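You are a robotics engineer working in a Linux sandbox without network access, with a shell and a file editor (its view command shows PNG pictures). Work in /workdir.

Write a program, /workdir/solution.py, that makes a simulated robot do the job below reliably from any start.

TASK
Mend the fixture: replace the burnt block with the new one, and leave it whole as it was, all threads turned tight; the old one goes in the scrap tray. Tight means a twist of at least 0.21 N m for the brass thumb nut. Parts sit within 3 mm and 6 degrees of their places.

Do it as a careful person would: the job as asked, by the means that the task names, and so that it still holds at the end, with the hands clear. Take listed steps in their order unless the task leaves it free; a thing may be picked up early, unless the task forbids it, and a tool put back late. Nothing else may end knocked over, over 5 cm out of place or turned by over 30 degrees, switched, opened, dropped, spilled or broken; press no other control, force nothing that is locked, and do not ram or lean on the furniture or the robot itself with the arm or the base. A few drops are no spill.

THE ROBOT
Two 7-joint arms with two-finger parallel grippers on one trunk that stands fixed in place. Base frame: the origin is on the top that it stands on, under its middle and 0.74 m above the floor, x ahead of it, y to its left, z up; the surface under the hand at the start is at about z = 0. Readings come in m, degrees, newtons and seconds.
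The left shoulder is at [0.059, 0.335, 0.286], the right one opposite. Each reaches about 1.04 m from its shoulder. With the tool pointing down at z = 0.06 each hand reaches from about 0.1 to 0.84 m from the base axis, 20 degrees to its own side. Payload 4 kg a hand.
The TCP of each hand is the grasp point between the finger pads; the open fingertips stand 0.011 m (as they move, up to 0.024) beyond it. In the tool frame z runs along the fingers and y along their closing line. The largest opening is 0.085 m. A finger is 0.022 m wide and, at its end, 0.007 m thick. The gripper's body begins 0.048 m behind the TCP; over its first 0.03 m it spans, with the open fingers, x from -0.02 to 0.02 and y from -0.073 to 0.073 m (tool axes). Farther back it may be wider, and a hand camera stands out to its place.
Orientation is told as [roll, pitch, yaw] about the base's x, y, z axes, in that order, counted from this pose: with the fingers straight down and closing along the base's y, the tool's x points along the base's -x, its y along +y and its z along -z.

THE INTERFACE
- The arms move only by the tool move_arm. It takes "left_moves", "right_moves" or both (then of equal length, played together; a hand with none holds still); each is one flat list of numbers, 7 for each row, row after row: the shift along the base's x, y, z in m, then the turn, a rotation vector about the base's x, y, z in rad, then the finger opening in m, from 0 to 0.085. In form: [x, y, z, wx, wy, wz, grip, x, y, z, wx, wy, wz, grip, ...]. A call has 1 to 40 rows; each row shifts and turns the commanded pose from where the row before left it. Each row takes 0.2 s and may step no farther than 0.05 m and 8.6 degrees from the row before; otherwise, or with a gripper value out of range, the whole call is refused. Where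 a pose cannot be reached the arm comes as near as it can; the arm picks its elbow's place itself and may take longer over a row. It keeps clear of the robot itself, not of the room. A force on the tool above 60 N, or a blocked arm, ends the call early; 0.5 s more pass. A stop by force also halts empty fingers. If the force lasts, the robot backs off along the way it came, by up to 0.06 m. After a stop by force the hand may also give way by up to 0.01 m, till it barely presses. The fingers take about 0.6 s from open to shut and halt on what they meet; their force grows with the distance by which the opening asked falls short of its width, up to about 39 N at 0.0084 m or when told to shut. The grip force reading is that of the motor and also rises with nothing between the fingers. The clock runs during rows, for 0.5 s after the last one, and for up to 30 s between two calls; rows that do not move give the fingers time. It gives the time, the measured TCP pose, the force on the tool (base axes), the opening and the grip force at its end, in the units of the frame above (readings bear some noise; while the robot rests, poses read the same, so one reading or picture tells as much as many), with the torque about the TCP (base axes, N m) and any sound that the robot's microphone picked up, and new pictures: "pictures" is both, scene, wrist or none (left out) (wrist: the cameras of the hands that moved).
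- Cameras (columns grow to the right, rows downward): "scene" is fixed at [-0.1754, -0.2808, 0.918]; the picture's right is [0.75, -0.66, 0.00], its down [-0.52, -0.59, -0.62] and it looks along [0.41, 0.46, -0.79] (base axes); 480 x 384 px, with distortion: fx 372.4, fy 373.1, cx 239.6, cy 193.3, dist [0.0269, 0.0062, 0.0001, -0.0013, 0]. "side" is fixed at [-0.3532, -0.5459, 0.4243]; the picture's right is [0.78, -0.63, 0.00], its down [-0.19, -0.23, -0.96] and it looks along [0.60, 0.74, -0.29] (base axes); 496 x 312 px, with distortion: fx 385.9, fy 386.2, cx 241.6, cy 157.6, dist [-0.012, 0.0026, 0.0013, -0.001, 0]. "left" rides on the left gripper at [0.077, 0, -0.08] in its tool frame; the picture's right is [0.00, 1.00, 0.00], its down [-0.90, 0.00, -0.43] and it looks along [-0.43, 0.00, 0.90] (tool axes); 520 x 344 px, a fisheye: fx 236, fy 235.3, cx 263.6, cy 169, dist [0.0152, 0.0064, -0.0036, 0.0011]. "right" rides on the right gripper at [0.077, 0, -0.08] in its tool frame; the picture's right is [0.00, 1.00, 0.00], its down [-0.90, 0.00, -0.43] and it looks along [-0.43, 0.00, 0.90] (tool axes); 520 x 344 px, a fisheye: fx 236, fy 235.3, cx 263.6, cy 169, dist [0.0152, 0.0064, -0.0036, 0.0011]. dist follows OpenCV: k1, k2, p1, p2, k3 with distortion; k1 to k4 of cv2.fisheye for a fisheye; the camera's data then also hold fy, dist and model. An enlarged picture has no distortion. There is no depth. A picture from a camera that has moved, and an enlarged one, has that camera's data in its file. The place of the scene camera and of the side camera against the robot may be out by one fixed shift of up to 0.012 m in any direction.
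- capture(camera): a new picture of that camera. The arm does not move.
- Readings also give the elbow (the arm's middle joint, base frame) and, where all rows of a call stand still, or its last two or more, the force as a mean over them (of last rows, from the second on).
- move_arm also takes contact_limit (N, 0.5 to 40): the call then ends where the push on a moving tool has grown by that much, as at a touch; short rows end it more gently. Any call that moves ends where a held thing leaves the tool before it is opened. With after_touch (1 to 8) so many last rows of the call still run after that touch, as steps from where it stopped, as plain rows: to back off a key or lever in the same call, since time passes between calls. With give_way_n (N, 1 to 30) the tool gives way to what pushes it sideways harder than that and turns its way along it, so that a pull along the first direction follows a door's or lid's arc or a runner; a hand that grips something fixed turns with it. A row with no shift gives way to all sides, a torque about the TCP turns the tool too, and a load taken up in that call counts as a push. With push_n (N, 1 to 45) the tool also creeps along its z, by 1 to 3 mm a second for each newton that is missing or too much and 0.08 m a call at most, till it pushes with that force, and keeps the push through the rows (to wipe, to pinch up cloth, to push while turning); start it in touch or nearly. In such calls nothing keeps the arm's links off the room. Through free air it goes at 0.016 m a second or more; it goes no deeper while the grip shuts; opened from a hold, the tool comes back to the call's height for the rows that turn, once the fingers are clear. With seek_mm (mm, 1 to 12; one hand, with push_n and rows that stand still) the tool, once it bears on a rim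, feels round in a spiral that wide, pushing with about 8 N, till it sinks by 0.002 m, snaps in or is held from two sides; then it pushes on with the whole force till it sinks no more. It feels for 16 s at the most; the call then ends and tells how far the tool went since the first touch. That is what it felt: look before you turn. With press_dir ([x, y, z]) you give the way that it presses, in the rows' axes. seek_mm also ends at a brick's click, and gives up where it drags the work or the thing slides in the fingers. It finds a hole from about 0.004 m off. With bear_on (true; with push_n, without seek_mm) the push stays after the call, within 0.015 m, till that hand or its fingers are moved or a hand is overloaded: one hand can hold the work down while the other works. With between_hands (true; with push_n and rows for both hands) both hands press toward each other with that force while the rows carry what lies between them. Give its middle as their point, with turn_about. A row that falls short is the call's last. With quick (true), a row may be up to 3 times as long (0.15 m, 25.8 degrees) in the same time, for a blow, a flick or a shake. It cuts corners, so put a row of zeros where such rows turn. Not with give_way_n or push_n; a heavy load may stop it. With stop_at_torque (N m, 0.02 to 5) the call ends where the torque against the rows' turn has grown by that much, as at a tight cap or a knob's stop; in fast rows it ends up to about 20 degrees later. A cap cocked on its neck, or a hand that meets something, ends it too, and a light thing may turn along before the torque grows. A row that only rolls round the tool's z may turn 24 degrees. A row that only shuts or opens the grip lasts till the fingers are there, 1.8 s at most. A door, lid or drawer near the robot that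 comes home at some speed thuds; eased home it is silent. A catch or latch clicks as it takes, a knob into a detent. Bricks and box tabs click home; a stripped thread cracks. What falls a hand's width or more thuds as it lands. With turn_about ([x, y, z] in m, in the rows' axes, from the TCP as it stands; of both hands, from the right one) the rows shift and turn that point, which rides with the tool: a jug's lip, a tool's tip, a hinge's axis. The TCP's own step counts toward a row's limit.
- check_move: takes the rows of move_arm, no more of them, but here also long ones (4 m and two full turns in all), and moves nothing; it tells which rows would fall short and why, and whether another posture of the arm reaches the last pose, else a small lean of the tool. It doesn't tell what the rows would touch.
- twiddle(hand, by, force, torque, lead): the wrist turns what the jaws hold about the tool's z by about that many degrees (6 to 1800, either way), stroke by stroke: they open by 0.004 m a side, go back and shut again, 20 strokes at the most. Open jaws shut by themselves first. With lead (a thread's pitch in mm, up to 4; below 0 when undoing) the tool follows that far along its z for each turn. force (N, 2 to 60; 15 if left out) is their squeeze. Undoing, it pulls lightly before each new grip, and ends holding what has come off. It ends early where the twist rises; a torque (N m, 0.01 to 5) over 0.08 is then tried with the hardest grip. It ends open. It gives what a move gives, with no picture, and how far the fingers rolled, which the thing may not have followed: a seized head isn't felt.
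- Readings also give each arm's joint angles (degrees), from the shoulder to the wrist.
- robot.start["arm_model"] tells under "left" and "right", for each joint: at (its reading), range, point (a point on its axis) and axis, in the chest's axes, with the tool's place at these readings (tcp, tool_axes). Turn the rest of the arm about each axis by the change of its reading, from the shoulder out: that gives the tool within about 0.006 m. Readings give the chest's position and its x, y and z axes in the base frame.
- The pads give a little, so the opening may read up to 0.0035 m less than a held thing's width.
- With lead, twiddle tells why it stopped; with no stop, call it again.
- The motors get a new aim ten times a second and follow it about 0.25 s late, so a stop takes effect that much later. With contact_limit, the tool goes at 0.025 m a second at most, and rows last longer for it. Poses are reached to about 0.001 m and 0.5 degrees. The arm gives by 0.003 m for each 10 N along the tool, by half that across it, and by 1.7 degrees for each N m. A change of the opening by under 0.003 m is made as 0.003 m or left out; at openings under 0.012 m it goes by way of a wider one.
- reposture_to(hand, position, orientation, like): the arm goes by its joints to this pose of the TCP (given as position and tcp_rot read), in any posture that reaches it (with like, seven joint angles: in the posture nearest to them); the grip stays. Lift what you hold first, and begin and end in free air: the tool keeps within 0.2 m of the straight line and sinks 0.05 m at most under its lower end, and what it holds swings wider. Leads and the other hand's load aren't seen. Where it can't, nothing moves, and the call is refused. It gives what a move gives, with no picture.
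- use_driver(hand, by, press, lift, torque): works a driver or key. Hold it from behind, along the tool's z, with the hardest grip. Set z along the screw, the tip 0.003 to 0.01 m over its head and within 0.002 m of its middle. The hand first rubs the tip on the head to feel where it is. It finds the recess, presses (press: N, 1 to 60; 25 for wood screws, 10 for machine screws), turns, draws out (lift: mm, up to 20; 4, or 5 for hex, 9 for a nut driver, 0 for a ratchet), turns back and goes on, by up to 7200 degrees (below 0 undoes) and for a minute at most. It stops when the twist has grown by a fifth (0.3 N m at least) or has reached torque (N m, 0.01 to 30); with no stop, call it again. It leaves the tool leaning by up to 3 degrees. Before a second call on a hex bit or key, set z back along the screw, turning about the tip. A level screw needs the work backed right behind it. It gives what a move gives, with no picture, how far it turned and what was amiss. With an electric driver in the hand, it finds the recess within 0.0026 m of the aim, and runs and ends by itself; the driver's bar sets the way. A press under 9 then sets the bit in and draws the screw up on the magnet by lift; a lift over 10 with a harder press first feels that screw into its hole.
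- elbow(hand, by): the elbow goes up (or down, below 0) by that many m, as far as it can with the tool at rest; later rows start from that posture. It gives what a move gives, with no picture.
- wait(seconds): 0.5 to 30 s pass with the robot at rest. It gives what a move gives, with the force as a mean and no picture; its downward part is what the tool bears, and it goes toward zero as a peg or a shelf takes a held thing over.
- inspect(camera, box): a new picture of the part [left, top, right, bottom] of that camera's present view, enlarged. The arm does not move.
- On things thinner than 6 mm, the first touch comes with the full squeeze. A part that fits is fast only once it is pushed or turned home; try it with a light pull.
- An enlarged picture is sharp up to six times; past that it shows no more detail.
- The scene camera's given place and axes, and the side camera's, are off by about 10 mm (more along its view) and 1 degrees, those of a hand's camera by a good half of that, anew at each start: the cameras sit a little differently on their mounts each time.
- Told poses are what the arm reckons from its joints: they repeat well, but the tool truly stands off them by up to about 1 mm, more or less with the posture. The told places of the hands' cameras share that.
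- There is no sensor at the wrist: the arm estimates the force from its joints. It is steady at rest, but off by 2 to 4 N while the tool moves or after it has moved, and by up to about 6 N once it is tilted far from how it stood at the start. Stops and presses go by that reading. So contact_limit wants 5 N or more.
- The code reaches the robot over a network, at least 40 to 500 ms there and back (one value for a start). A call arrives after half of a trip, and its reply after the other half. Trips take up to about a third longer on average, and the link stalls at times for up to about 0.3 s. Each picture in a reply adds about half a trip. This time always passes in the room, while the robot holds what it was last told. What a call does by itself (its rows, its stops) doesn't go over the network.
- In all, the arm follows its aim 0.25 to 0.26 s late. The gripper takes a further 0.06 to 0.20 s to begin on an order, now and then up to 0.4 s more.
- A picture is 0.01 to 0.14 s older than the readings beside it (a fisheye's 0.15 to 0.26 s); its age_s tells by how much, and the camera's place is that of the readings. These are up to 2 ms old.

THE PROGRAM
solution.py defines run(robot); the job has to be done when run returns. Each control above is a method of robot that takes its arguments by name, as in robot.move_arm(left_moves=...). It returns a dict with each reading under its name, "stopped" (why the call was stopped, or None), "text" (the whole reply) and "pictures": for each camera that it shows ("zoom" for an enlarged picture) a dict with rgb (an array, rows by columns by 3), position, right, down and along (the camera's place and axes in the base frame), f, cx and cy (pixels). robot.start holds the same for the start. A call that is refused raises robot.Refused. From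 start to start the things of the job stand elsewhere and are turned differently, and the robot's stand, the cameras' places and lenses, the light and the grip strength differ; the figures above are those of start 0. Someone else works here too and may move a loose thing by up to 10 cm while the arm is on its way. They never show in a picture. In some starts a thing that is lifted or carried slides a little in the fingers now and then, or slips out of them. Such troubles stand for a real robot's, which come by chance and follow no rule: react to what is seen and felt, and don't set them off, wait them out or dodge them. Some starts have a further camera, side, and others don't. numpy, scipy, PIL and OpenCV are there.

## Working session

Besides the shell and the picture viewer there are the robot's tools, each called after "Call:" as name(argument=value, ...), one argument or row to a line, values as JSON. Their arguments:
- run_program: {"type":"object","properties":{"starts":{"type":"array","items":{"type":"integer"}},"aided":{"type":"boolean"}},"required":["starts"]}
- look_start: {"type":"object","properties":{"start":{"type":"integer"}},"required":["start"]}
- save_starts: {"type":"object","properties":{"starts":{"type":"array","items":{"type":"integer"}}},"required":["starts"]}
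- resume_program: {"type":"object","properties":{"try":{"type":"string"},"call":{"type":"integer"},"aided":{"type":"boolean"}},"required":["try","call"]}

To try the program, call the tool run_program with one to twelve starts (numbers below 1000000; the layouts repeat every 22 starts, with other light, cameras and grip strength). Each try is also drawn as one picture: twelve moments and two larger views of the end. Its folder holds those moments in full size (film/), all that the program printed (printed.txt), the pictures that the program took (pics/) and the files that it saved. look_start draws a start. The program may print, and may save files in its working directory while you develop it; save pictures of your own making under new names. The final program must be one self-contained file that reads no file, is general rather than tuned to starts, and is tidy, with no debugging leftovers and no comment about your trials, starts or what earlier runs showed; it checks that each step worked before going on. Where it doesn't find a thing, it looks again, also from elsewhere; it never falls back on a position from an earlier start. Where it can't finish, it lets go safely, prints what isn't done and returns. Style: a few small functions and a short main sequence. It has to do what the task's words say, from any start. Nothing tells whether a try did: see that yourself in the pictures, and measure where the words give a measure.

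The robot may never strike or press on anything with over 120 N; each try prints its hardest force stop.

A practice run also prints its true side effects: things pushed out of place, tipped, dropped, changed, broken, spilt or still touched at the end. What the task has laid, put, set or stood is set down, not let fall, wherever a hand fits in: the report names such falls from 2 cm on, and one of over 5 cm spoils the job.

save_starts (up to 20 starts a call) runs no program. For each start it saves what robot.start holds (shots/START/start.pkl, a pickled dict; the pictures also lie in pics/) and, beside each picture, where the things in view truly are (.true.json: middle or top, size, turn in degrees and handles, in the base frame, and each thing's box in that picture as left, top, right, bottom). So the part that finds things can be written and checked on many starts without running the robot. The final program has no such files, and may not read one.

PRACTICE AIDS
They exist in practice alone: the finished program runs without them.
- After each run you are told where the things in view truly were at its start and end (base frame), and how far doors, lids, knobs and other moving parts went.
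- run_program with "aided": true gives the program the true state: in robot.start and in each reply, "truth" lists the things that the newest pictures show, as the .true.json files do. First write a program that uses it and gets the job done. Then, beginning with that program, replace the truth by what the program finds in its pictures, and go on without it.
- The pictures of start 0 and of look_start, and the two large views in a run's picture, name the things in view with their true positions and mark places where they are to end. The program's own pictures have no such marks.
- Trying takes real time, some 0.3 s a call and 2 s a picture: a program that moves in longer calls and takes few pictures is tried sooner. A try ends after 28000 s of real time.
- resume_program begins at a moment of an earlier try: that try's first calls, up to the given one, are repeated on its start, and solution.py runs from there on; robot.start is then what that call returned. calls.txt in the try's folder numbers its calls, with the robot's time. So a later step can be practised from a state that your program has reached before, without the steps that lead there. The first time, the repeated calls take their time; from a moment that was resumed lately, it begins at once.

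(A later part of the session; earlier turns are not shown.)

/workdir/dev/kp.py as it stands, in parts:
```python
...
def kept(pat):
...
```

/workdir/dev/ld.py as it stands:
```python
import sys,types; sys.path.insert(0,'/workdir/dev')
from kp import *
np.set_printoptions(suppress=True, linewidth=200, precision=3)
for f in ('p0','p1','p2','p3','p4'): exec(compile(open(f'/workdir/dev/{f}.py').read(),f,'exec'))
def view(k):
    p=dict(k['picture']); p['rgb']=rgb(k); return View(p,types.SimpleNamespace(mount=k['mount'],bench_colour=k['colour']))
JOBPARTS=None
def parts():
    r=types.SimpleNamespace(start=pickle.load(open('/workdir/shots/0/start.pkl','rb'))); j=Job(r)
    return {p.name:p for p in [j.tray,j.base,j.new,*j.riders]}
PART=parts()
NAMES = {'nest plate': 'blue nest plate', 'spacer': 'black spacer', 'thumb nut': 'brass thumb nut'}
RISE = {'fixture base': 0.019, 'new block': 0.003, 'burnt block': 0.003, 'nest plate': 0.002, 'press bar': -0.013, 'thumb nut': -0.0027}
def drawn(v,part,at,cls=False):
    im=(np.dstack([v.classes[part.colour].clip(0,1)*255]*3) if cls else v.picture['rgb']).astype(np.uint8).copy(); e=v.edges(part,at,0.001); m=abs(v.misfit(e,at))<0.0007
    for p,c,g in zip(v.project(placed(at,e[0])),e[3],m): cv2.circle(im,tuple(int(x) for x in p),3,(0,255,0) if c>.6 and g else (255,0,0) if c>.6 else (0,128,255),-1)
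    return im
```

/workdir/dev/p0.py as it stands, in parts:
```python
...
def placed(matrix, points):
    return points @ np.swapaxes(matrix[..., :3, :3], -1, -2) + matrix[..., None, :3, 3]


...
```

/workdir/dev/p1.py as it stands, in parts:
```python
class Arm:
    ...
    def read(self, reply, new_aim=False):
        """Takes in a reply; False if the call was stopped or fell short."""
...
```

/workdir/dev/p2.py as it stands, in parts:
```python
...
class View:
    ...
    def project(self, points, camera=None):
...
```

```bash
cd /workdir; cat dev/kp.py; cat > /tmp/t2.py <<'E'
exec(open('/workdir/dev/ld.py').read())
ims=[]
for run,name in (('029_start68','spacer'),('029_start71','spacer'),('029_start75','spacer'),('029_start85','thumb nut'),('029_start86','nest plate'),('029_start74','press bar')):
    K=[k for k in kept(run) if k['tag']=='find' and k['name']==name and not k['zoom']]
    K=K[-45:] if run[-2:] in('68','71') else K
    base=[f for n,f,*_ in K[0]['parts'] if n=='fixture base'][0]
    best_=sorted(K[:9] if run[-2:]=='86' else K,key=lambda k:norm(k['hand'][:2,3]-base[:2,3]))[0]
    v=view(best_); px=v.project(placed(base,PART['fixture base'].corners)); c=px.mean(0); h=75
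    im=cv2.getRectSubPix(v.picture['rgb'],(2*h,2*h),tuple(map(float,c))); ims.append(cv2.resize(im,(420,420),interpolation=cv2.INTER_CUBIC))
Image.fromarray(np.vstack([np.hstack(ims[:3]),np.hstack(ims[3:])])).save('/workdir/dev/v.png')
E
python3 /tmp/t2.py
```

```text
import pickle, sys, glob, numpy as np, cv2
def kept(pat):
    for f in sorted(glob.glob(f'/workdir/runs/{pat}/kept.pkl')):
        with open(f,'rb') as h:
            i=0
            while True:
                try: k=pickle.load(h)
                except EOFError: break
                k['run']=f.split('/')[-2]; k['i']=i; i+=1
                yield k
def rgb(k): return cv2.imdecode(k['png'],1)
def sheet(ims, cols, w, labels=None):
    ims=[cv2.resize(i,(w,int(w*i.shape[0]/i.shape[1])),interpolation=cv2.INTER_AREA) for i in ims]
    h=max(i.shape[0] for i in ims); rows=-(-len(ims)//cols); S=np.zeros((rows*h,cols*w,3),np.uint8)
    for n,i in enumerate(ims):
        S[n//cols*h:n//cols*h+i.shape[0], n%cols*w:(n%cols+1)*w]=i
        if labels: cv2.putText(S,labels[n],(n%cols*w+3,n//cols*h+12),0,.4,(255,0,255),1)
    cv2.imwrite('/workdir/dev/v.png',S[...,::-1])
if __name__=='__main__':
    pat,tag,name,cols,w,n=sys.argv[1:7]
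    ks=[k for k in kept(pat) if k['tag'] in tag.split(',') and any(x in k['name'] for x in name.split(','))]
    ks=ks[::max(1,len(ks)//int(n))][:int(n)]
    sheet([rgb(k) for k in ks],int(cols),int(w),[f"{k['run'][9:]} {k['i']} {k['tag']}" for k in ks])Traceback (most recent call last):
  File "/tmp/t2.py", line 10, in <module>
    Image.fromarray(np.vstack([np.hstack(ims[:3]),np.hstack(ims[3:])])).save('/workdir/dev/v.png')
    ^^^^^
NameError: name 'Image' is not defined. Did you mean: 'ndimage'?
```

View /workdir/dev/v.png

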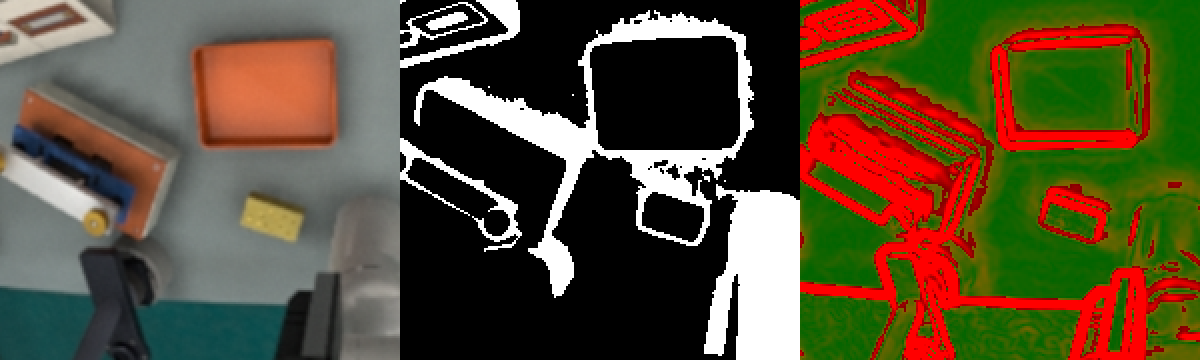

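```bash
cd /workdir; sed -i '$d' /tmp/t2.py; echo "sheet(ims,3,420)" >> /tmp/t2.py; python3 /tmp/t2.py
```

```text
(no output)
```

View /workdir/dev/v.png

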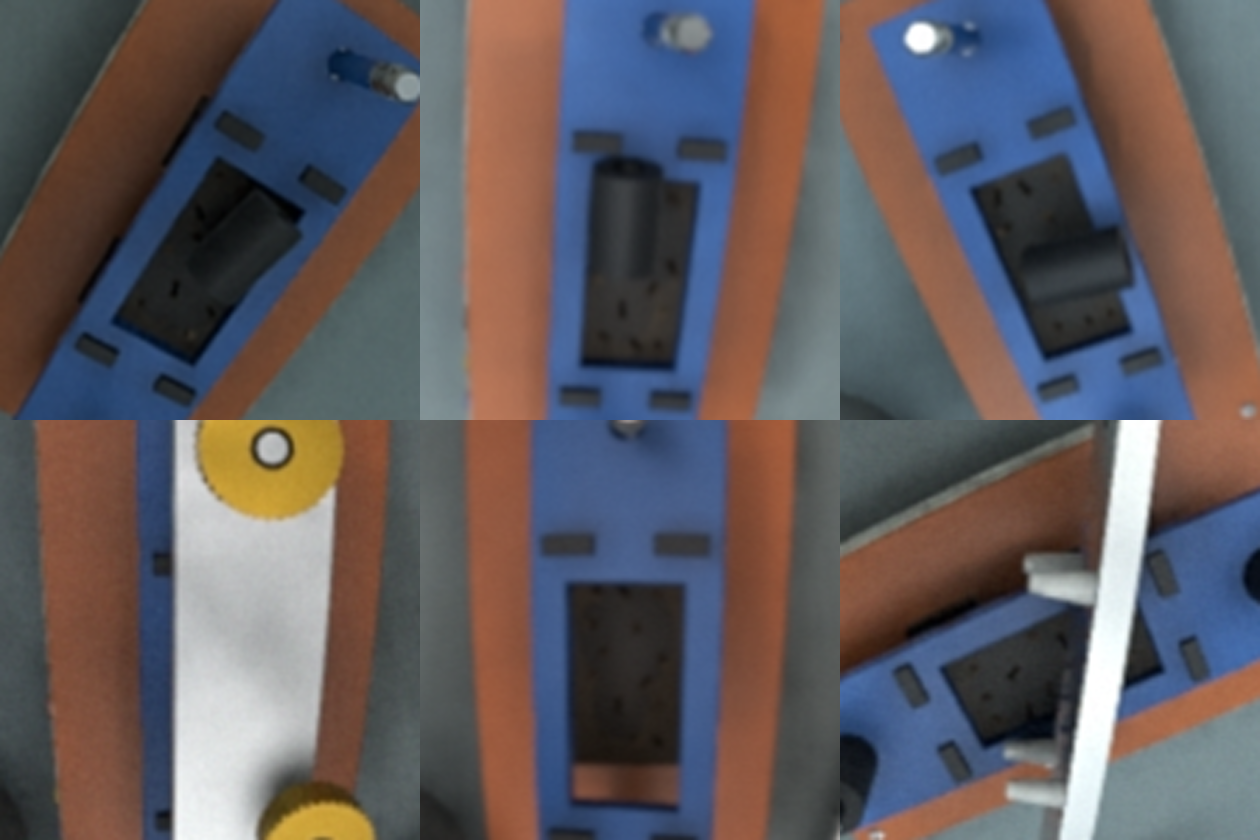

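```bash
cd /workdir/dev; ls; wc -l p?.py; cat build.sh; cat p0.py p1.py
```

```text
all.txt
build.sh
colour.py
dbg.py
dm.sh
drop.py
dropmock.py
e7.py
e8.py
exp_meet.py
firststop.sh
keep_solution.py
kin.py
kp.py
lay.py
ld.py
lg.sh
meet.py
mock.py
mockjob.py
mont.py
off.py
old
old2
old3
old4
old5
old6
old7
p0.py
p1.py
p2.py
p3.py
p4.py
p_arm.py
post.py
reach.py
sub.py
swing.py
v.png
v2.png
   98 p0.py
  138 p1.py
  137 p2.py
  118 p3.py
  489 p4.py
  980 total
#!/bin/bash
# build.sh [final]: solution.py with or without the debug wrappers
cd /workdir; cat dev/p0.py dev/p1.py dev/p2.py dev/p3.py dev/p4.py > solution.py; wc -l solution.py
[ "$1" = final ] || cat dev/dbg.py $1 >> solution.py; python3 -m py_compile solution.py
"""Mends the fixture: takes it apart, swaps the burnt block for the new one and builds it up again."""
from contextlib import suppress

import cv2
import numpy as np
from numpy.linalg import inv, norm
from scipy import ndimage, optimize
from scipy.spatial.transform import Rotation

# A pose is [x, y, z, roll, pitch, yaw] in m and rad, a frame is its 4 x 4 matrix. In the hand's frame the
# fingers point along -z and close along y, and the camera stands out toward -x.
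OPEN, SLACK, HOVER, LEAD, THREAD, TIGHT, POSTS = 0.085, 0.014, 0.09, 0.00125, 0.007, 0.3, (-0.075, 0.075)
FEET = np.array([[0.06, 0.33], [0.06, -0.33]])
RANDOM = np.random.default_rng(0)


class Trouble(Exception):
    """A step did not work."""


def wrap(angle):
    return (angle + np.pi) % (2 * np.pi) - np.pi


def frame(pose):
    rows = np.reshape(pose, (-1, 6))
    matrix = np.tile(np.eye(4), (len(rows), 1, 1))
    matrix[:, :3, :3], matrix[:, :3, 3] = Rotation.from_euler('xyz', rows[:, 3:]).as_matrix(), rows[:, :3]
    return matrix.reshape(*np.shape(pose)[:-1], 4, 4)


def shift(x=0.0, y=0.0, z=0.0, roll=0.0, pitch=0.0, yaw=0.0):
    return frame(np.stack(np.broadcast_arrays(x, y, z, roll, pitch, yaw), -1))


def pose_of(matrix):
    return np.r_[matrix[:3, 3], Rotation.from_matrix(matrix[:3, :3]).as_euler('xyz')]


def placed(matrix, points):
    return points @ np.swapaxes(matrix[..., :3, :3], -1, -2) + matrix[..., None, :3, 3]


def apart(one, other):
    return norm(one[..., :3, 3] - other[..., :3, 3], axis=-1)


def lean(matrix):
    return np.arccos(matrix[..., 2, 2].clip(-1, 1))


def raised(pose, by):
    return pose + [0, 0, by, 0, 0, 0]


def moved(matrix, values, free):
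    """The frame shifted along and turned about the base's axes; `free` tells which entries of a pose the values are."""
    change = np.zeros(6)
    change[list(free)] = values
    return shift(*matrix[:3, 3]) @ frame(change) @ shift(*-matrix[:3, 3]) @ matrix


def best(found):
    return max(found, key=lambda one: one[0])


def grid(*values):
    return np.stack(np.meshgrid(*values, indexing='ij'), -1).reshape(-1, len(values))


def circle(radius, z, count):
    angles = np.arange(count) * 2 * np.pi / count
    return np.c_[radius * np.cos(angles), radius * np.sin(angles), np.full(count, z)]


def finger_reach(gap):
    """How far the fingertips stand beyond the TCP at this opening."""
    return np.sqrt(0.0572 ** 2 - (gap / 2 - 0.0052) ** 2) - 0.0324


def hand_points(width, slack=SLACK):
    """Points on the fingers as they close by that slack to that width, the body, the camera and the wrist."""
    half, tip = min(width + slack, OPEN) / 2, -finger_reach(width)
    fingers = [grid([-0.011, 0, 0.011], [-half - out, half + out], [z]) for out, z in ((0, tip), (0.007, tip), (0.016, 0), (0.028, 0.02))]
    body = grid(np.linspace(-0.024, 0.024, 5), np.linspace(-0.075, 0.075, 13), [0.044])
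    camera = grid(np.linspace(-0.103, -0.05, 5), np.linspace(-0.024, 0.024, 5), [0.066])
    return np.vstack([*fingers, body, camera, *(circle(min(0.03 + 0.15 * z, 0.06), z, 16) for z in np.arange(0.075, 0.37, 0.04))])


def eased(hands):
    """Frames of the hand for laying a part down: steep ones lean less, and the part tips the rest of the way."""
    steep = abs(hands[..., 2, 0]) > 0.6
    return shift(z=0.003 * steep) @ hands @ shift(pitch=0.26 * steep * np.sign(hands[..., 2, 0]))


def slanted_up(hand):
    """A change of pose that rises by 1 m and keeps between the fingers what is there."""
    return np.r_[[0, 0, 1] - hand[2, 1] * hand[:3, 1], 0, 0, 0] / (1 - hand[2, 1] ** 2)


class Arm:
    """One arm: its readings, a rough model of its reach, its moves and its camera."""

    def __init__(self, robot, side):
        self.robot, self.side, self.sense = robot, side, 1 if side == 'right' else -1
        model = robot.start['arm_model'][side]
        points = np.array(model['point'] + [model['tcp']]) + robot.start['chest position']
        self.shoulder = np.r_[points[0, :2], points[1, 2]]
        self.links = norm(points[[3, 5, 7]] - points[[1, 3, 5]], axis=1)
        self.read(robot.start, new_aim=True)
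        self.gap, self.mount, self.calibrated, self.bench_colour = OPEN, np.eye(4), False, np.ones(3)
        self.wide = View(robot.start['pictures'][side], self)
        self.lens, self.home = inv(self.frame) @ self.wide.told, self.facing(0, 0.19, 0.45)

    def read(self, reply, new_aim=False):
        """Takes in a reply; False if the call was stopped or fell short."""
        get = lambda name: np.array(reply[f'{self.side}_{name}'])
        self.reply, self.joints, self.opening = reply, np.radians(get('joint angles')), float(get('opening'))
        self.frame = frame(np.r_[get('position'), np.radians(get('tcp_rot'))])
        self.pose = self.pose_for(self.frame, self.sense * self.joints[6])
        stopped = reply['stopped'] or 'out of reach' in reply['text']
        if new_aim or stopped:
            self.aim = self.pose
        return not stopped

    def bearing(self, hand):
        wrist = hand[..., :3, 3] + self.links[2] * hand[..., :3, 2] - self.shoulder
        return np.arctan2(wrist[..., 1], wrist[..., 0])

    def pose_for(self, hand, wrist=None):
        """The pose of this frame, its yaw counted as the last joint has to turn for it."""
        pose = pose_of(hand)
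        middle = self.bearing(hand) - np.pi + (self.sense * self.posture(hand)[0][6] if wrist is None else wrist)
        return np.r_[pose[:5], middle + wrap(pose[5] - middle)]

    def posture(self, hands):
        """Joint angles with the elbow up for frames of the hand, and how far they stay from their ends."""
        upper, fore, hand = self.links
        wrist = hands[..., :3, 3] + hand * hands[..., :3, 2] - self.shoulder
        span, bearing = norm(wrist, axis=-1), self.bearing(hands)
        elbow = np.arccos(np.clip((span ** 2 - 0.025 ** 2 - upper ** 2 - fore ** 2) / (2 * upper * fore), -1, 1))
        lean = np.arccos(wrist[..., 2] / span) - np.arctan2(fore * np.sin(elbow), upper + fore * np.cos(elbow))
        rest = np.swapaxes(shift(pitch=lean + elbow, yaw=bearing)[..., :3, :3], -1, -2) @ hands[..., :3, :3] * [1, -1, -1]
        twist, bend = np.arctan2(rest[..., 1, 2], rest[..., 0, 2]), np.arccos(np.clip(rest[..., 2, 2], -1, 1))
        roll = np.arctan2(rest[..., 2, 1], -rest[..., 2, 0])
        joints = np.stack([self.sense * bearing, lean, 0 * lean, elbow, -self.sense * twist, bend, -self.sense * roll], -1)
        outward = hands[..., :2, 3] - self.shoulder[:2]
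        upright = np.arctan2(hands[..., 1, 0], hands[..., 0, 0]) + np.pi - np.arctan2(outward[..., 1], outward[..., 0])
        roll = np.maximum(abs(roll), abs(wrap(upright + roll) - roll))  # The last joint has to allow for straightening the hand.
        mast = 2 * (1.74 - joints[..., 0]) + 20 * (0.3 - self.sense * wrist[..., 1]).clip(0)
        margins = [2 * (2.53 - elbow), elbow - 0.5, 2.04 - bend, bend - 0.08, 1.6 - abs(twist), 2.95 - roll, mast]
        return joints, np.min(margins, axis=0)

    def rows(self, path, step, turn):
        poses = [self.aim]
        for goal in path:
            count = max(norm((goal - poses[-1])[:3]) / step, np.abs(goal - poses[-1])[3:].sum() / turn)
            poses += list(np.linspace(poses[-1], goal, int(count) + 2)[1:])
        poses = np.array(poses)
        turns = Rotation.from_euler('xyz', poses[:, 3:])
        return np.c_[np.diff(poses[:, :3].round(4), axis=0), (turns[1:] * turns[:-1].inv()).as_rotvec(),
                     np.full(len(poses) - 1, self.gap)].ravel().tolist()

    def move(self, *path, gap=None, step=0.04, turn=0.145, **options):
        """Moves through the poses; False if it was stopped or fell short."""
        self.gap = self.gap if gap is None else gap
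        rows, self.aim = self.rows(path, step, turn), path[-1]
        return all(self.read(self.robot.move_arm(**{self.side + '_moves': rows[i:i + 280]}, **options)) for i in range(0, len(rows), 280))

    def settle(self, pose):
        """Moves there and corrects what the arm stands off."""
        for _ in range(3):
            if not self.move(pose, pose):
                return False
            if np.abs((self.pose - pose) * [1, 1, 0.5, 0.05, 0.05, 0.07]).max() < 0.0004:
                break
            self.aim = pose + 0.6 * (self.pose - pose)
        return True

    def grip(self, gap):
        self.gap = gap
        self.read(self.robot.move_arm(**{self.side + '_moves': [0.0] * 6 + [gap]}))

    def release(self):
        """Opens the fingers a little and draws them up."""
        self.grip(max(self.gap, min(self.opening + SLACK, OPEN)))
        clear = self.aim + 0.03 * slanted_up(self.frame)
        self.move(clear, *[raised(clear, HOVER - 0.03)] * 2)

    def holds(self, part):
        return abs(self.opening + 0.001 - part.span(inv(part.local))) < 0.004

    def reposture(self, pose, like=None):
        like = np.degrees(self.posture(frame(pose))[0] if like is None else like)
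        self.read(self.robot.reposture_to(hand=self.side, position=pose[:3].tolist(), orientation=np.degrees(wrap(pose[3:])).tolist(),
                                          like=like.tolist()), new_aim=True)

    def tuck(self):
        """Where the elbow has swung aside, brings it back up, in steps so small that the hand stays in its place."""
        pose, goal = self.aim, self.posture(frame(self.aim))[0]
        if goal[0] > 1.35 and goal[1] > 0.3:
            goal[::2] += [-0.2, -0.3, 0.15, 0.1]  # Reaching across, it stays ahead of the mast.
        swing = abs(self.joints[2] - goal[2])
        with suppress(self.robot.Refused):
            for like in np.linspace(self.joints, goal, (swing > 0.27) * int(swing / 0.42 + 2))[1:]:
                self.reposture(pose, like)

    def facing(self, bearing, radius, z, pitch=0.0):
        """A pose beside the arm's own foot, the camera outward."""
        return self.pose_for(shift(*self.shoulder[:2], z, yaw=bearing) @ shift(radius, pitch=pitch, yaw=np.pi))

    def draw_in(self):
        """Brings the hand back from the furniture and up over the arm's own foot."""
        home = self.home
        near = np.r_[min(self.pose[0], home[0]), self.pose[1], max(self.pose[2], 0.38), self.pose[3:]]
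        near[5] = 0.75 * near[5] + 0.25 * (self.bearing(frame(near)) - np.pi)
        self.move(near, np.r_[home[0], (near[1:] + home[1:]) / 2], home, gap=0.02)
        self.reposture(home)

    def park(self):
        self.reposture(self.facing(0, 0.25, 0.67, 0.55))

    def door(self, toward):
        """The pose by which the arm passes between its home and the work."""
        bearing = self.bearing(toward)
        return self.facing(np.sign(bearing) * np.clip(abs(bearing), 0.8, 1.2), 0.22, 0.28)

    def look(self, points=None):
        """A new picture, enlarged around these points if there are any."""
        if points is None:
            return View(self.robot.capture(camera=self.side)['pictures'][self.side], self)
        pixels, size = self.wide.project(points, self.frame @ self.lens @ self.mount), self.wide.rgb.shape[1::-1]
        half = np.minimum(np.ptp(pixels, axis=0).max() / 2 + 22, min(size) / 2)
        middle = ((pixels.min(0) + pixels.max(0)) / 2).clip(half, size - half)
        reply = self.robot.inspect(camera=self.side, box=np.r_[middle - half, middle + half].astype(int).tolist())
        return View(reply['pictures']['zoom'], self)
```

```bash
cd /workdir/dev; cat p2.py p3.py
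```

```text
class Part:
    """A box or a cylinder. Its frame rests `foot` above the bench, or as one of `tipped` (height, roll, pitch) tells.
    The fingers close along the y of that frame, or of one of `grips` in it, and reach `depth` beyond its origin.
    The part goes `entry` deep onto the fixture, into its `seat`."""

    def __init__(self, name, colour, size, foot, tipped=(), grips=(), seat=None, depth=0.0, entry=0.0, boss=0.0):
        self.name, self.colour, self.round, self.seat, self.entry = name, colour, size[0] == size[1], seat, entry
        self.on, self.local, self.lost, self.width, half = None, shift(x=9), 0, size[1], np.array(size) / 2
        rim = circle(half[0], 0, 32) if self.round else grid([-half[0], half[0]], [-half[1], half[1]], [0])
        self.corners = np.vstack([rim + [0, 0, half[2]], rim - [0, 0, half[2]], circle(boss, -foot, 32 * (boss > 0))])
        self.solid = grid(*(np.linspace(-h, h, int(h / 0.006) + 2) for h in half[:2]), [-foot, half[2]])
        self.lies = [shift(z=z, roll=np.radians(roll), pitch=np.radians(pitch)) for z, roll, pitch in [(foot, 0, 0), *tipped]]
        # The turns that leave it looking the same, the frames of the hand that take it, and what each of those costs.
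        self.turns = shift(yaw=np.arange(0, 6.28, np.pi / 8 if self.round else np.pi))
        if name == 'spacer':
            self.turns = np.vstack([self.turns, self.turns @ shift(pitch=np.pi)])
        grip, shallow, aside, pitch, yaw = grid(range(len(grips) + 1), np.arange(0, min(depth + 0.004, 0.011), 0.002), [0, 1, -1],
                                                np.arange(24) * np.pi / 12, [0, np.pi]).T
        holds = np.array([np.eye(4), *grips])[grip.astype(int)] @ shift(pitch=pitch) @ shift(yaw=yaw)
        holds = holds @ shift(aside * max(0.006, half[0] / 2.5), z=finger_reach(self.span(holds)) - depth + shallow)
        clear = (placed(inv(holds), self.corners)[..., 2].max(1) < 0.055) & (abs(aside * np.sin(pitch)) * half[0] < 0.025)
        self.holds, self.hold_costs = holds[clear], (40 * shallow + 0.35 * abs(aside) + (grip > 0))[clear]
        self.plain_holds = holds[clear & (shallow == 0) & (aside == 0)]

    def span(self, holds):
        """The part's width between the fingers."""
        return np.ptp(placed(inv(holds), self.corners)[..., 1], axis=-1).round(4)

    @property
    def frame(self):
        return self.local if self.on is None else self.on.frame @ self.local

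    def note(self, at, on=None):
        """Notes where the part is, and on what it rides."""
        self.on, self.local, self.lost = on, at if on is None else inv(on.frame) @ at, 0

    def points(self):
        return placed(self.frame, self.corners)

    def stands(self):
        """Whether it stands upright on the bench, as far as is known."""
        return self.on is None and not self.lost and lean(self.frame @ self.turns).min() < 0.1

    def fit(self, views, at, free=(0, 1, 5), reach=0.008):
        """The share of the outline that is seen with the nearby frame that suits the pictures best, and that frame."""
        def residue(values):
            return np.concatenate([edge[3] * view.misfit(edge, moved(at, values, free)) for view, edge in edges] + [0.003 * values])

        for far in (reach, reach / 2, 0.002, 0.001):
            edges = [(view, view.edges(self, at, far)) for view in views]
            values = optimize.least_squares(residue, np.zeros(len(free)), loss='cauchy', f_scale=far / 4, x_scale=0.01, gtol=1e-14, max_nfev=12).x
            at = moved(at, values, free)
        return np.mean([edge[3] * (abs(view.misfit(edge, at)) < 0.0007) for view, edge in edges]), at

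    def refit(self, views, at, free=(0, 1, 5), tries=12):
        """The same, tried again from scattered frames as long as much of the outline stays unseen."""
        found = first = self.fit(views, at, free)
        for _ in range(tries):
            if found[0] < 0.75:
                jump = RANDOM.normal(0, [0.012, 0.012, 0.008, 0.3, 0.3, 0.15])[list(free)]
                found = best([found, self.fit(views, moved(found[1], jump, free), free)])
        return found if found[0] > first[0] + 0.08 else first


class View:
    """A picture of a hand camera, its colours counted against the bench's."""

    def __init__(self, picture, arm):
        self.picture, self.told = picture, np.eye(4)
        self.told[:3] = np.array([picture[key] for key in ('right', 'down', 'along', 'position')]).T
        self.camera = self.told @ arm.mount
        self.rgb = cv2.GaussianBlur(picture['rgb'].astype(np.float32), (0, 0), 0.8)
        tint = np.log((self.rgb + 6) / (arm.bench_colour + 6)).astype(np.float32)
        light, red, yellow = tint.mean(2), tint[..., 0] - tint[..., 1], (tint[..., 0] + tint[..., 1]) / 2 - tint[..., 2]
        chroma = np.hypot(red, yellow)
        plain = light[(chroma < 0.1) & (abs(light) < 0.45)]
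        light -= np.median(plain) if plain.size > 0.1 * light.size else 0
        grey, warm = 2 - chroma / 0.18, tint[..., 0] - tint[..., 2]
        patch = np.ones((int(0.06 * picture['f'] / max(self.camera[2, 3], 0.1)) | 1,) * 2)
        dark = np.minimum(-light, cv2.morphologyEx(light, cv2.MORPH_BLACKHAT, patch))  # A wide shadow is not dark.
        self.classes = dict(
            orange=np.minimum(red - 0.25 * yellow, yellow) / 0.3,
            yellow=(np.minimum(yellow, yellow - 1.3 * red) - 0.05) / 0.35,
            blue=(-yellow - 0.1) / 0.35,
            black=np.minimum((dark - 0.25) / 0.4, grey + 0.7),
            brown=np.minimum(np.minimum(warm / 0.12, (0.65 - warm) / 0.15), (-light - 0.05) / 0.2),
            silver=np.minimum((light - 0.04) / 0.2, grey),
            bench=np.minimum(np.minimum(0.5 - light, light + 0.75) / 0.15, 2.2 - chroma / 0.1))

    def project(self, points, camera=None):
        local, picture = placed(inv(self.camera if camera is None else camera), points), self.picture
        scale = 1 / np.maximum(local[:, 2], 1e-3)
        if picture.get('model') == 'fisheye':
            off = np.hypot(local[:, 0], local[:, 1]) + 1e-9
            angle = np.arctan2(off, local[:, 2]).clip(0, 1.5)
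            scale = angle * np.polyval([*picture['dist'][::-1], 1], angle ** 2) / off
        return local[:, :2] * scale[:, None] * [picture['f'], picture.get('fy', picture['f'])] + [picture['cx'], picture['cy']]

    def sample(self, image, pixels):
        return cv2.remap(image, pixels.astype(np.float32), None, cv2.INTER_LINEAR, borderValue=(np.nan,) * 3)

    def commonest(self, points):
        """The colour that most of these points have."""
        colours = self.sample(self.rgb, self.project(points)[None])[0]
        tints = np.log(colours + 6) - 0.85 * np.log(colours + 6).mean(1, keepdims=True)
        alike = norm(tints[:, None] - tints, axis=2) < 0.03
        return np.median(colours[alike[alike.sum(1).argmax()]], axis=0)

    def edges(self, part, at, reach):
        """Points of the part's outline, their outward normals, the edges found along these and how clear those are."""
        pixels = self.project(placed(at, part.corners))
        hull = cv2.convexHull(pixels.astype(np.float32), returnPoints=False).ravel()
        hull = np.r_[hull, hull[0]]
        sides = np.diff(pixels[hull], axis=0)
        ends = np.r_[0, np.cumsum(norm(sides, axis=1) * (np.diff(hull // 64) == 0))]  # A boss is an outline of its own.
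        along = (np.arange(120) + 0.5) / 120 * ends[-1]
        points = np.c_[tuple(np.interp(along, ends, part.corners[hull, i]) for i in range(3))]
        normals = (sides[:, ::-1] * [1, -1] / norm(sides, axis=1, keepdims=True))[np.searchsorted(ends, along) - 1]
        per_metre = self.picture['f'] / placed(inv(self.camera) @ at, points)[:, 2].clip(0.05)
        steps = np.arange(-int(reach * per_metre.mean()) - 5, int(reach * per_metre.mean()) + 6)
        lines = self.project(placed(at, points))[:, None] + normals[:, None] * steps[:, None]
        profile = self.sample(self.classes[part.colour], lines)
        drop = ndimage.correlate1d(profile.clip(0, 1), [1, 1, 1, 0, 0, 0, -1, -1, -1], axis=1) / 3
        outside = ndimage.correlate1d(profile.clip(0, 1), [0, 0, 0, 0, 0, 0, 1, 1, 1], axis=1) / 3
        strength = norm(np.gradient(self.sample(self.rgb, lines), axis=1), axis=2)
        score = np.nan_to_num(drop.clip(0, 0.6) * (1.1 - outside) * np.sqrt(strength) * -np.gradient(profile.clip(-0.3), axis=1))
        row, best = np.arange(len(points)), (score * (1 - 0.3 * (steps / steps[-1]) ** 2))[:, 4:-4].argmax(1) + 4
        before, peak, after = (score[row, best + i] for i in (-1, 0, 1))
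        between = np.clip((before - after) / np.minimum(2 * (before - 2 * peak + after), -1e-6), -1, 1)
        clear = np.nan_to_num(np.minimum(drop[row, best] / 0.5, strength[row, best] / 5)).clip(0, 1)
        return points, normals / per_metre[:, None], lines[row, best] + normals * between[:, None], clear

    def misfit(self, edges, at, camera=None):
        points, normals, found, clear = edges
        return ((self.project(placed(at, points), camera) - found) * normals).sum(1)


class Bench:
    """A map of the bench top: where it is bare, and how high things stand on it."""
    CELL, CORNER, SHAPE = 0.0025, np.array([-0.25, -0.9]), (300, 760)

    def __init__(self):
        self.places = (self.CORNER + grid(*map(np.arange, self.SHAPE)) * self.CELL).reshape(*self.SHAPE, 2)
        self.bare, self.parts, self.kept, (x, y) = np.zeros(self.SHAPE, bool), [], [], self.places.transpose(2, 0, 1)
        # Nothing passes over the arms' feet or the mast, and the hand is wary of coming near them.
        self.tall = np.any([self.distance(foot - [back, 0]) < 0.049 for foot in FEET for back in (0, 0.03)], 0) | ((x < 0.031) & (abs(y) < 0.031))
        # The arms' shoulders and the furniture on the wall overhang the bench.
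        self.ceiling = np.select([np.minimum(*map(self.distance, FEET)) < 0.062, x > 0.38], [0.23, 0.28], 9)
        self.fixed = np.select([self.tall | (x < 0.065) & (abs(y) < 0.025), self.distance([0, 0]) < 0.055], [0.12, 0.07])

    def distance(self, place):
        return norm(self.places - place, axis=-1)

    def cells(self, points):
        index = ((points[..., :2] - self.CORNER) / self.CELL).round().astype(int).clip(0, np.array(self.SHAPE) - 1)
        return index[..., 0], index[..., 1]

    def from_above(self, view, image, z):
        pixels = view.project(np.c_[self.places.reshape(-1, 2), np.broadcast_to(z, self.SHAPE).ravel()])
        return np.nan_to_num(view.sample(image, pixels.reshape(*self.SHAPE, 2)))

    def widened(self, image, margin):
        return cv2.dilate(np.float32(image), cv2.getStructuringElement(cv2.MORPH_ELLIPSE, (2 * round(margin / self.CELL) + 1,) * 2))

    def cover(self, points, margin=0.0):
        """The cells under these points' convex hull."""
        cover = np.zeros(self.SHAPE, np.uint8)
        cv2.fillConvexPoly(cover, cv2.convexHull(np.int32(np.c_[self.cells(points)[::-1]])), 1)
        return self.widened(cover, margin) > 0

    def note_bare(self, view):
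        """Adds the wide, smooth stretches of the bench's colour in this picture."""
        light = np.log(cv2.GaussianBlur(view.rgb.mean(2), (0, 0), 0.8) + 6)
        smooth = self.from_above(view, np.float32((view.classes['bench'] > 0.5) & (np.hypot(*np.gradient(light)) < 0.035)), 0) > 0.5
        rays = self.places - view.camera[:2, 3]
        for foot in FEET - view.camera[:2, 3]:
            smooth &= norm(rays * (rays @ foot / (rays ** 2).sum(-1)).clip(0, 1)[..., None] - foot, axis=-1) > 0.05
        labels, count = ndimage.label(ndimage.binary_opening(smooth, iterations=2))
        each = np.arange(count + 1)
        bright = ndimage.mean(self.from_above(view, view.classes['silver'].clip(0, 1), 0), labels, each)
        self.bare |= ((np.bincount(labels.ravel()) * self.CELL ** 2 > 0.015) & (bright < 0.6) & (each > 0))[labels]

    def note_strangers(self, eyes):
        """Takes all else that isn't bare, or hidden by a part, for a thing that stands the higher the wider it is."""
        known = np.zeros(self.SHAPE, bool)
        for points in (part.points() for part in self.parts):
            eye = min(eyes, key=lambda eye: norm(eye - points[0]))
            known |= self.cover(np.vstack([points, eye + (points - eye) * eye[2] / (eye[2] - points[:, 2:])]), 0.03)
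        height = 0.02 + 3 * ndimage.distance_transform_edt(~self.bare) * self.CELL
        behind_stand = abs(self.places[..., 0] + 0.06) < 0.06
        self.fixed = np.maximum(self.fixed, np.select([self.bare | known, behind_stand], [0, height.clip(0, 0.05)], height))

    def tops(self, parts):
        """How high these parts stand, cell by cell."""
        tops = np.zeros(self.SHAPE)
        for part in parts:
            cover = self.cover(part.points()) * part.points()[:, 2].max()
            if 'tray' in part.name:
                cover[ndimage.binary_erosion(cover, iterations=2)] = 0.004
            tops = np.maximum(tops, cover)
        return tops

    def update(self, without=None, margin=0.01):
        """Maps how high all but this part and the held ones stand, with a margin and with a wider one."""
        lying = [part for part in self.parts if part is not without and not isinstance(part.on, Arm)]
        tops = np.maximum(self.fixed, self.tops(lying))
        self.heights = np.maximum(self.widened(tops * ~self.tall, margin), self.tall)
        self.wary = np.maximum(self.widened(tops, 0.01), self.widened(self.tall, 0.038))

    def room(self, points, headroom=0.0):
        """How far these points, as a group, stand above what lies under them; -1 if they meet an overhang."""
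        cells, z = self.cells(points), points[..., 2]
        return np.where(z + headroom > self.ceiling[cells], -1, z - self.heights[cells]).min(-1)

    def near(self, points):
        """The share of these points that come near something."""
        return (points[..., 2] < self.wary[self.cells(points)]).mean(-1)

    def way_out(self, part):
        """The short shift that takes the part farthest from all that stands higher than its underside."""
        free, ways = self.heights < part.points()[:, 2].min() + 0.006, circle(0.04, 0, 16)
        room = ndimage.distance_transform_edt(free) - ndimage.distance_transform_edt(~free)
        return ways[sum(room[self.cells(placed(part.frame, part.solid) + share * ways[:, None])].min(1) for share in (0.5, 1)).argmax()]

    def spots(self, part, lie):
        """Frames on bare bench where the part lies that way, well away from all else and from where it is, the nearest first."""
        taken = [other.points() for other in self.parts if other is not part] + [points for width, points in self.kept if width != part.width]
        taken = np.any([self.cover(points, 0.015) for points in taken], 0)
        room = ndimage.distance_transform_edt(self.bare & ~taken & (self.fixed == 0) & (self.places[..., 0] > -0.07)) * self.CELL
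        places = self.places[::7, ::7][((room > part.width / 2 + 0.012) & (self.places[..., 0] < 0.32))[::7, ::7]]
        spots = shift(*places.T[..., None], yaw=np.arange(0, 6.28, np.pi / (8 if part.round else 12))).reshape(-1, 4, 4) @ lie
        spots = spots[(room[self.cells(placed(spots, part.solid))].min(-1) > 0.012) & (apart(spots, part.frame) > 0.015)]
        return spots[np.argsort(apart(spots, part.frame))]

    def search(self, views, part, lie, where=True):
        """The score and frame with which the part and its riders stand out best in these cells."""
        mean = lambda image, kernel: cv2.filter2D(np.float32(image), -1, np.float32(kernel / kernel.sum()))
        shown = lambda colour, z: np.mean([self.from_above(view, view.classes[colour].clip(0, 1), z) for view in views], 0)
        group = [(part, np.eye(4))] + [(rider, rider.local) for rider in self.parts if rider.on is part and rider.colour in ('blue', 'yellow')]
        others = [other for other in self.parts if part not in (other, other.on) and not other.lost]
        allowed = where & (self.fixed < 0.07) & (self.places[..., 0] < 0.39)
        for other in others:
            allowed &= ~(self.cover(other.points(), 0.005) & (other.colour in (part.colour, 'brown')))
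        floor, found = self.tops(others) * (part.seat is not None), []
        colours = [shown(one.colour, floor + lie[2, 3] + at[2, 3]) * allowed for one, at in group]
        bare = np.maximum(shown('bench', 0), floor > 0)
        for turned in shift(yaw=np.arange(0, 0.1 if part.round and abs(lie[2, 2]) > 0.9 else np.pi, 0.1)) @ lie:
            shapes = [self.cover(placed(turned @ at, one.corners) + [*self.places[64, 64], 0])[:129, :129] for one, at in group]
            bands = [self.widened(shape, 0.03) - self.widened(shape, 0.012) for shape in shapes]
            score = np.mean([mean(colour, shape) - mean(colour, band) for colour, shape, band in zip(colours, shapes, bands)], 0)
            score *= np.sqrt(mean(bare, bands[0]).clip(0.1))
            found.append((score.max(), shift(*self.places.reshape(-1, 2)[score.argmax()], floor.flat[score.argmax()]) @ turned))
        return best(found)
```

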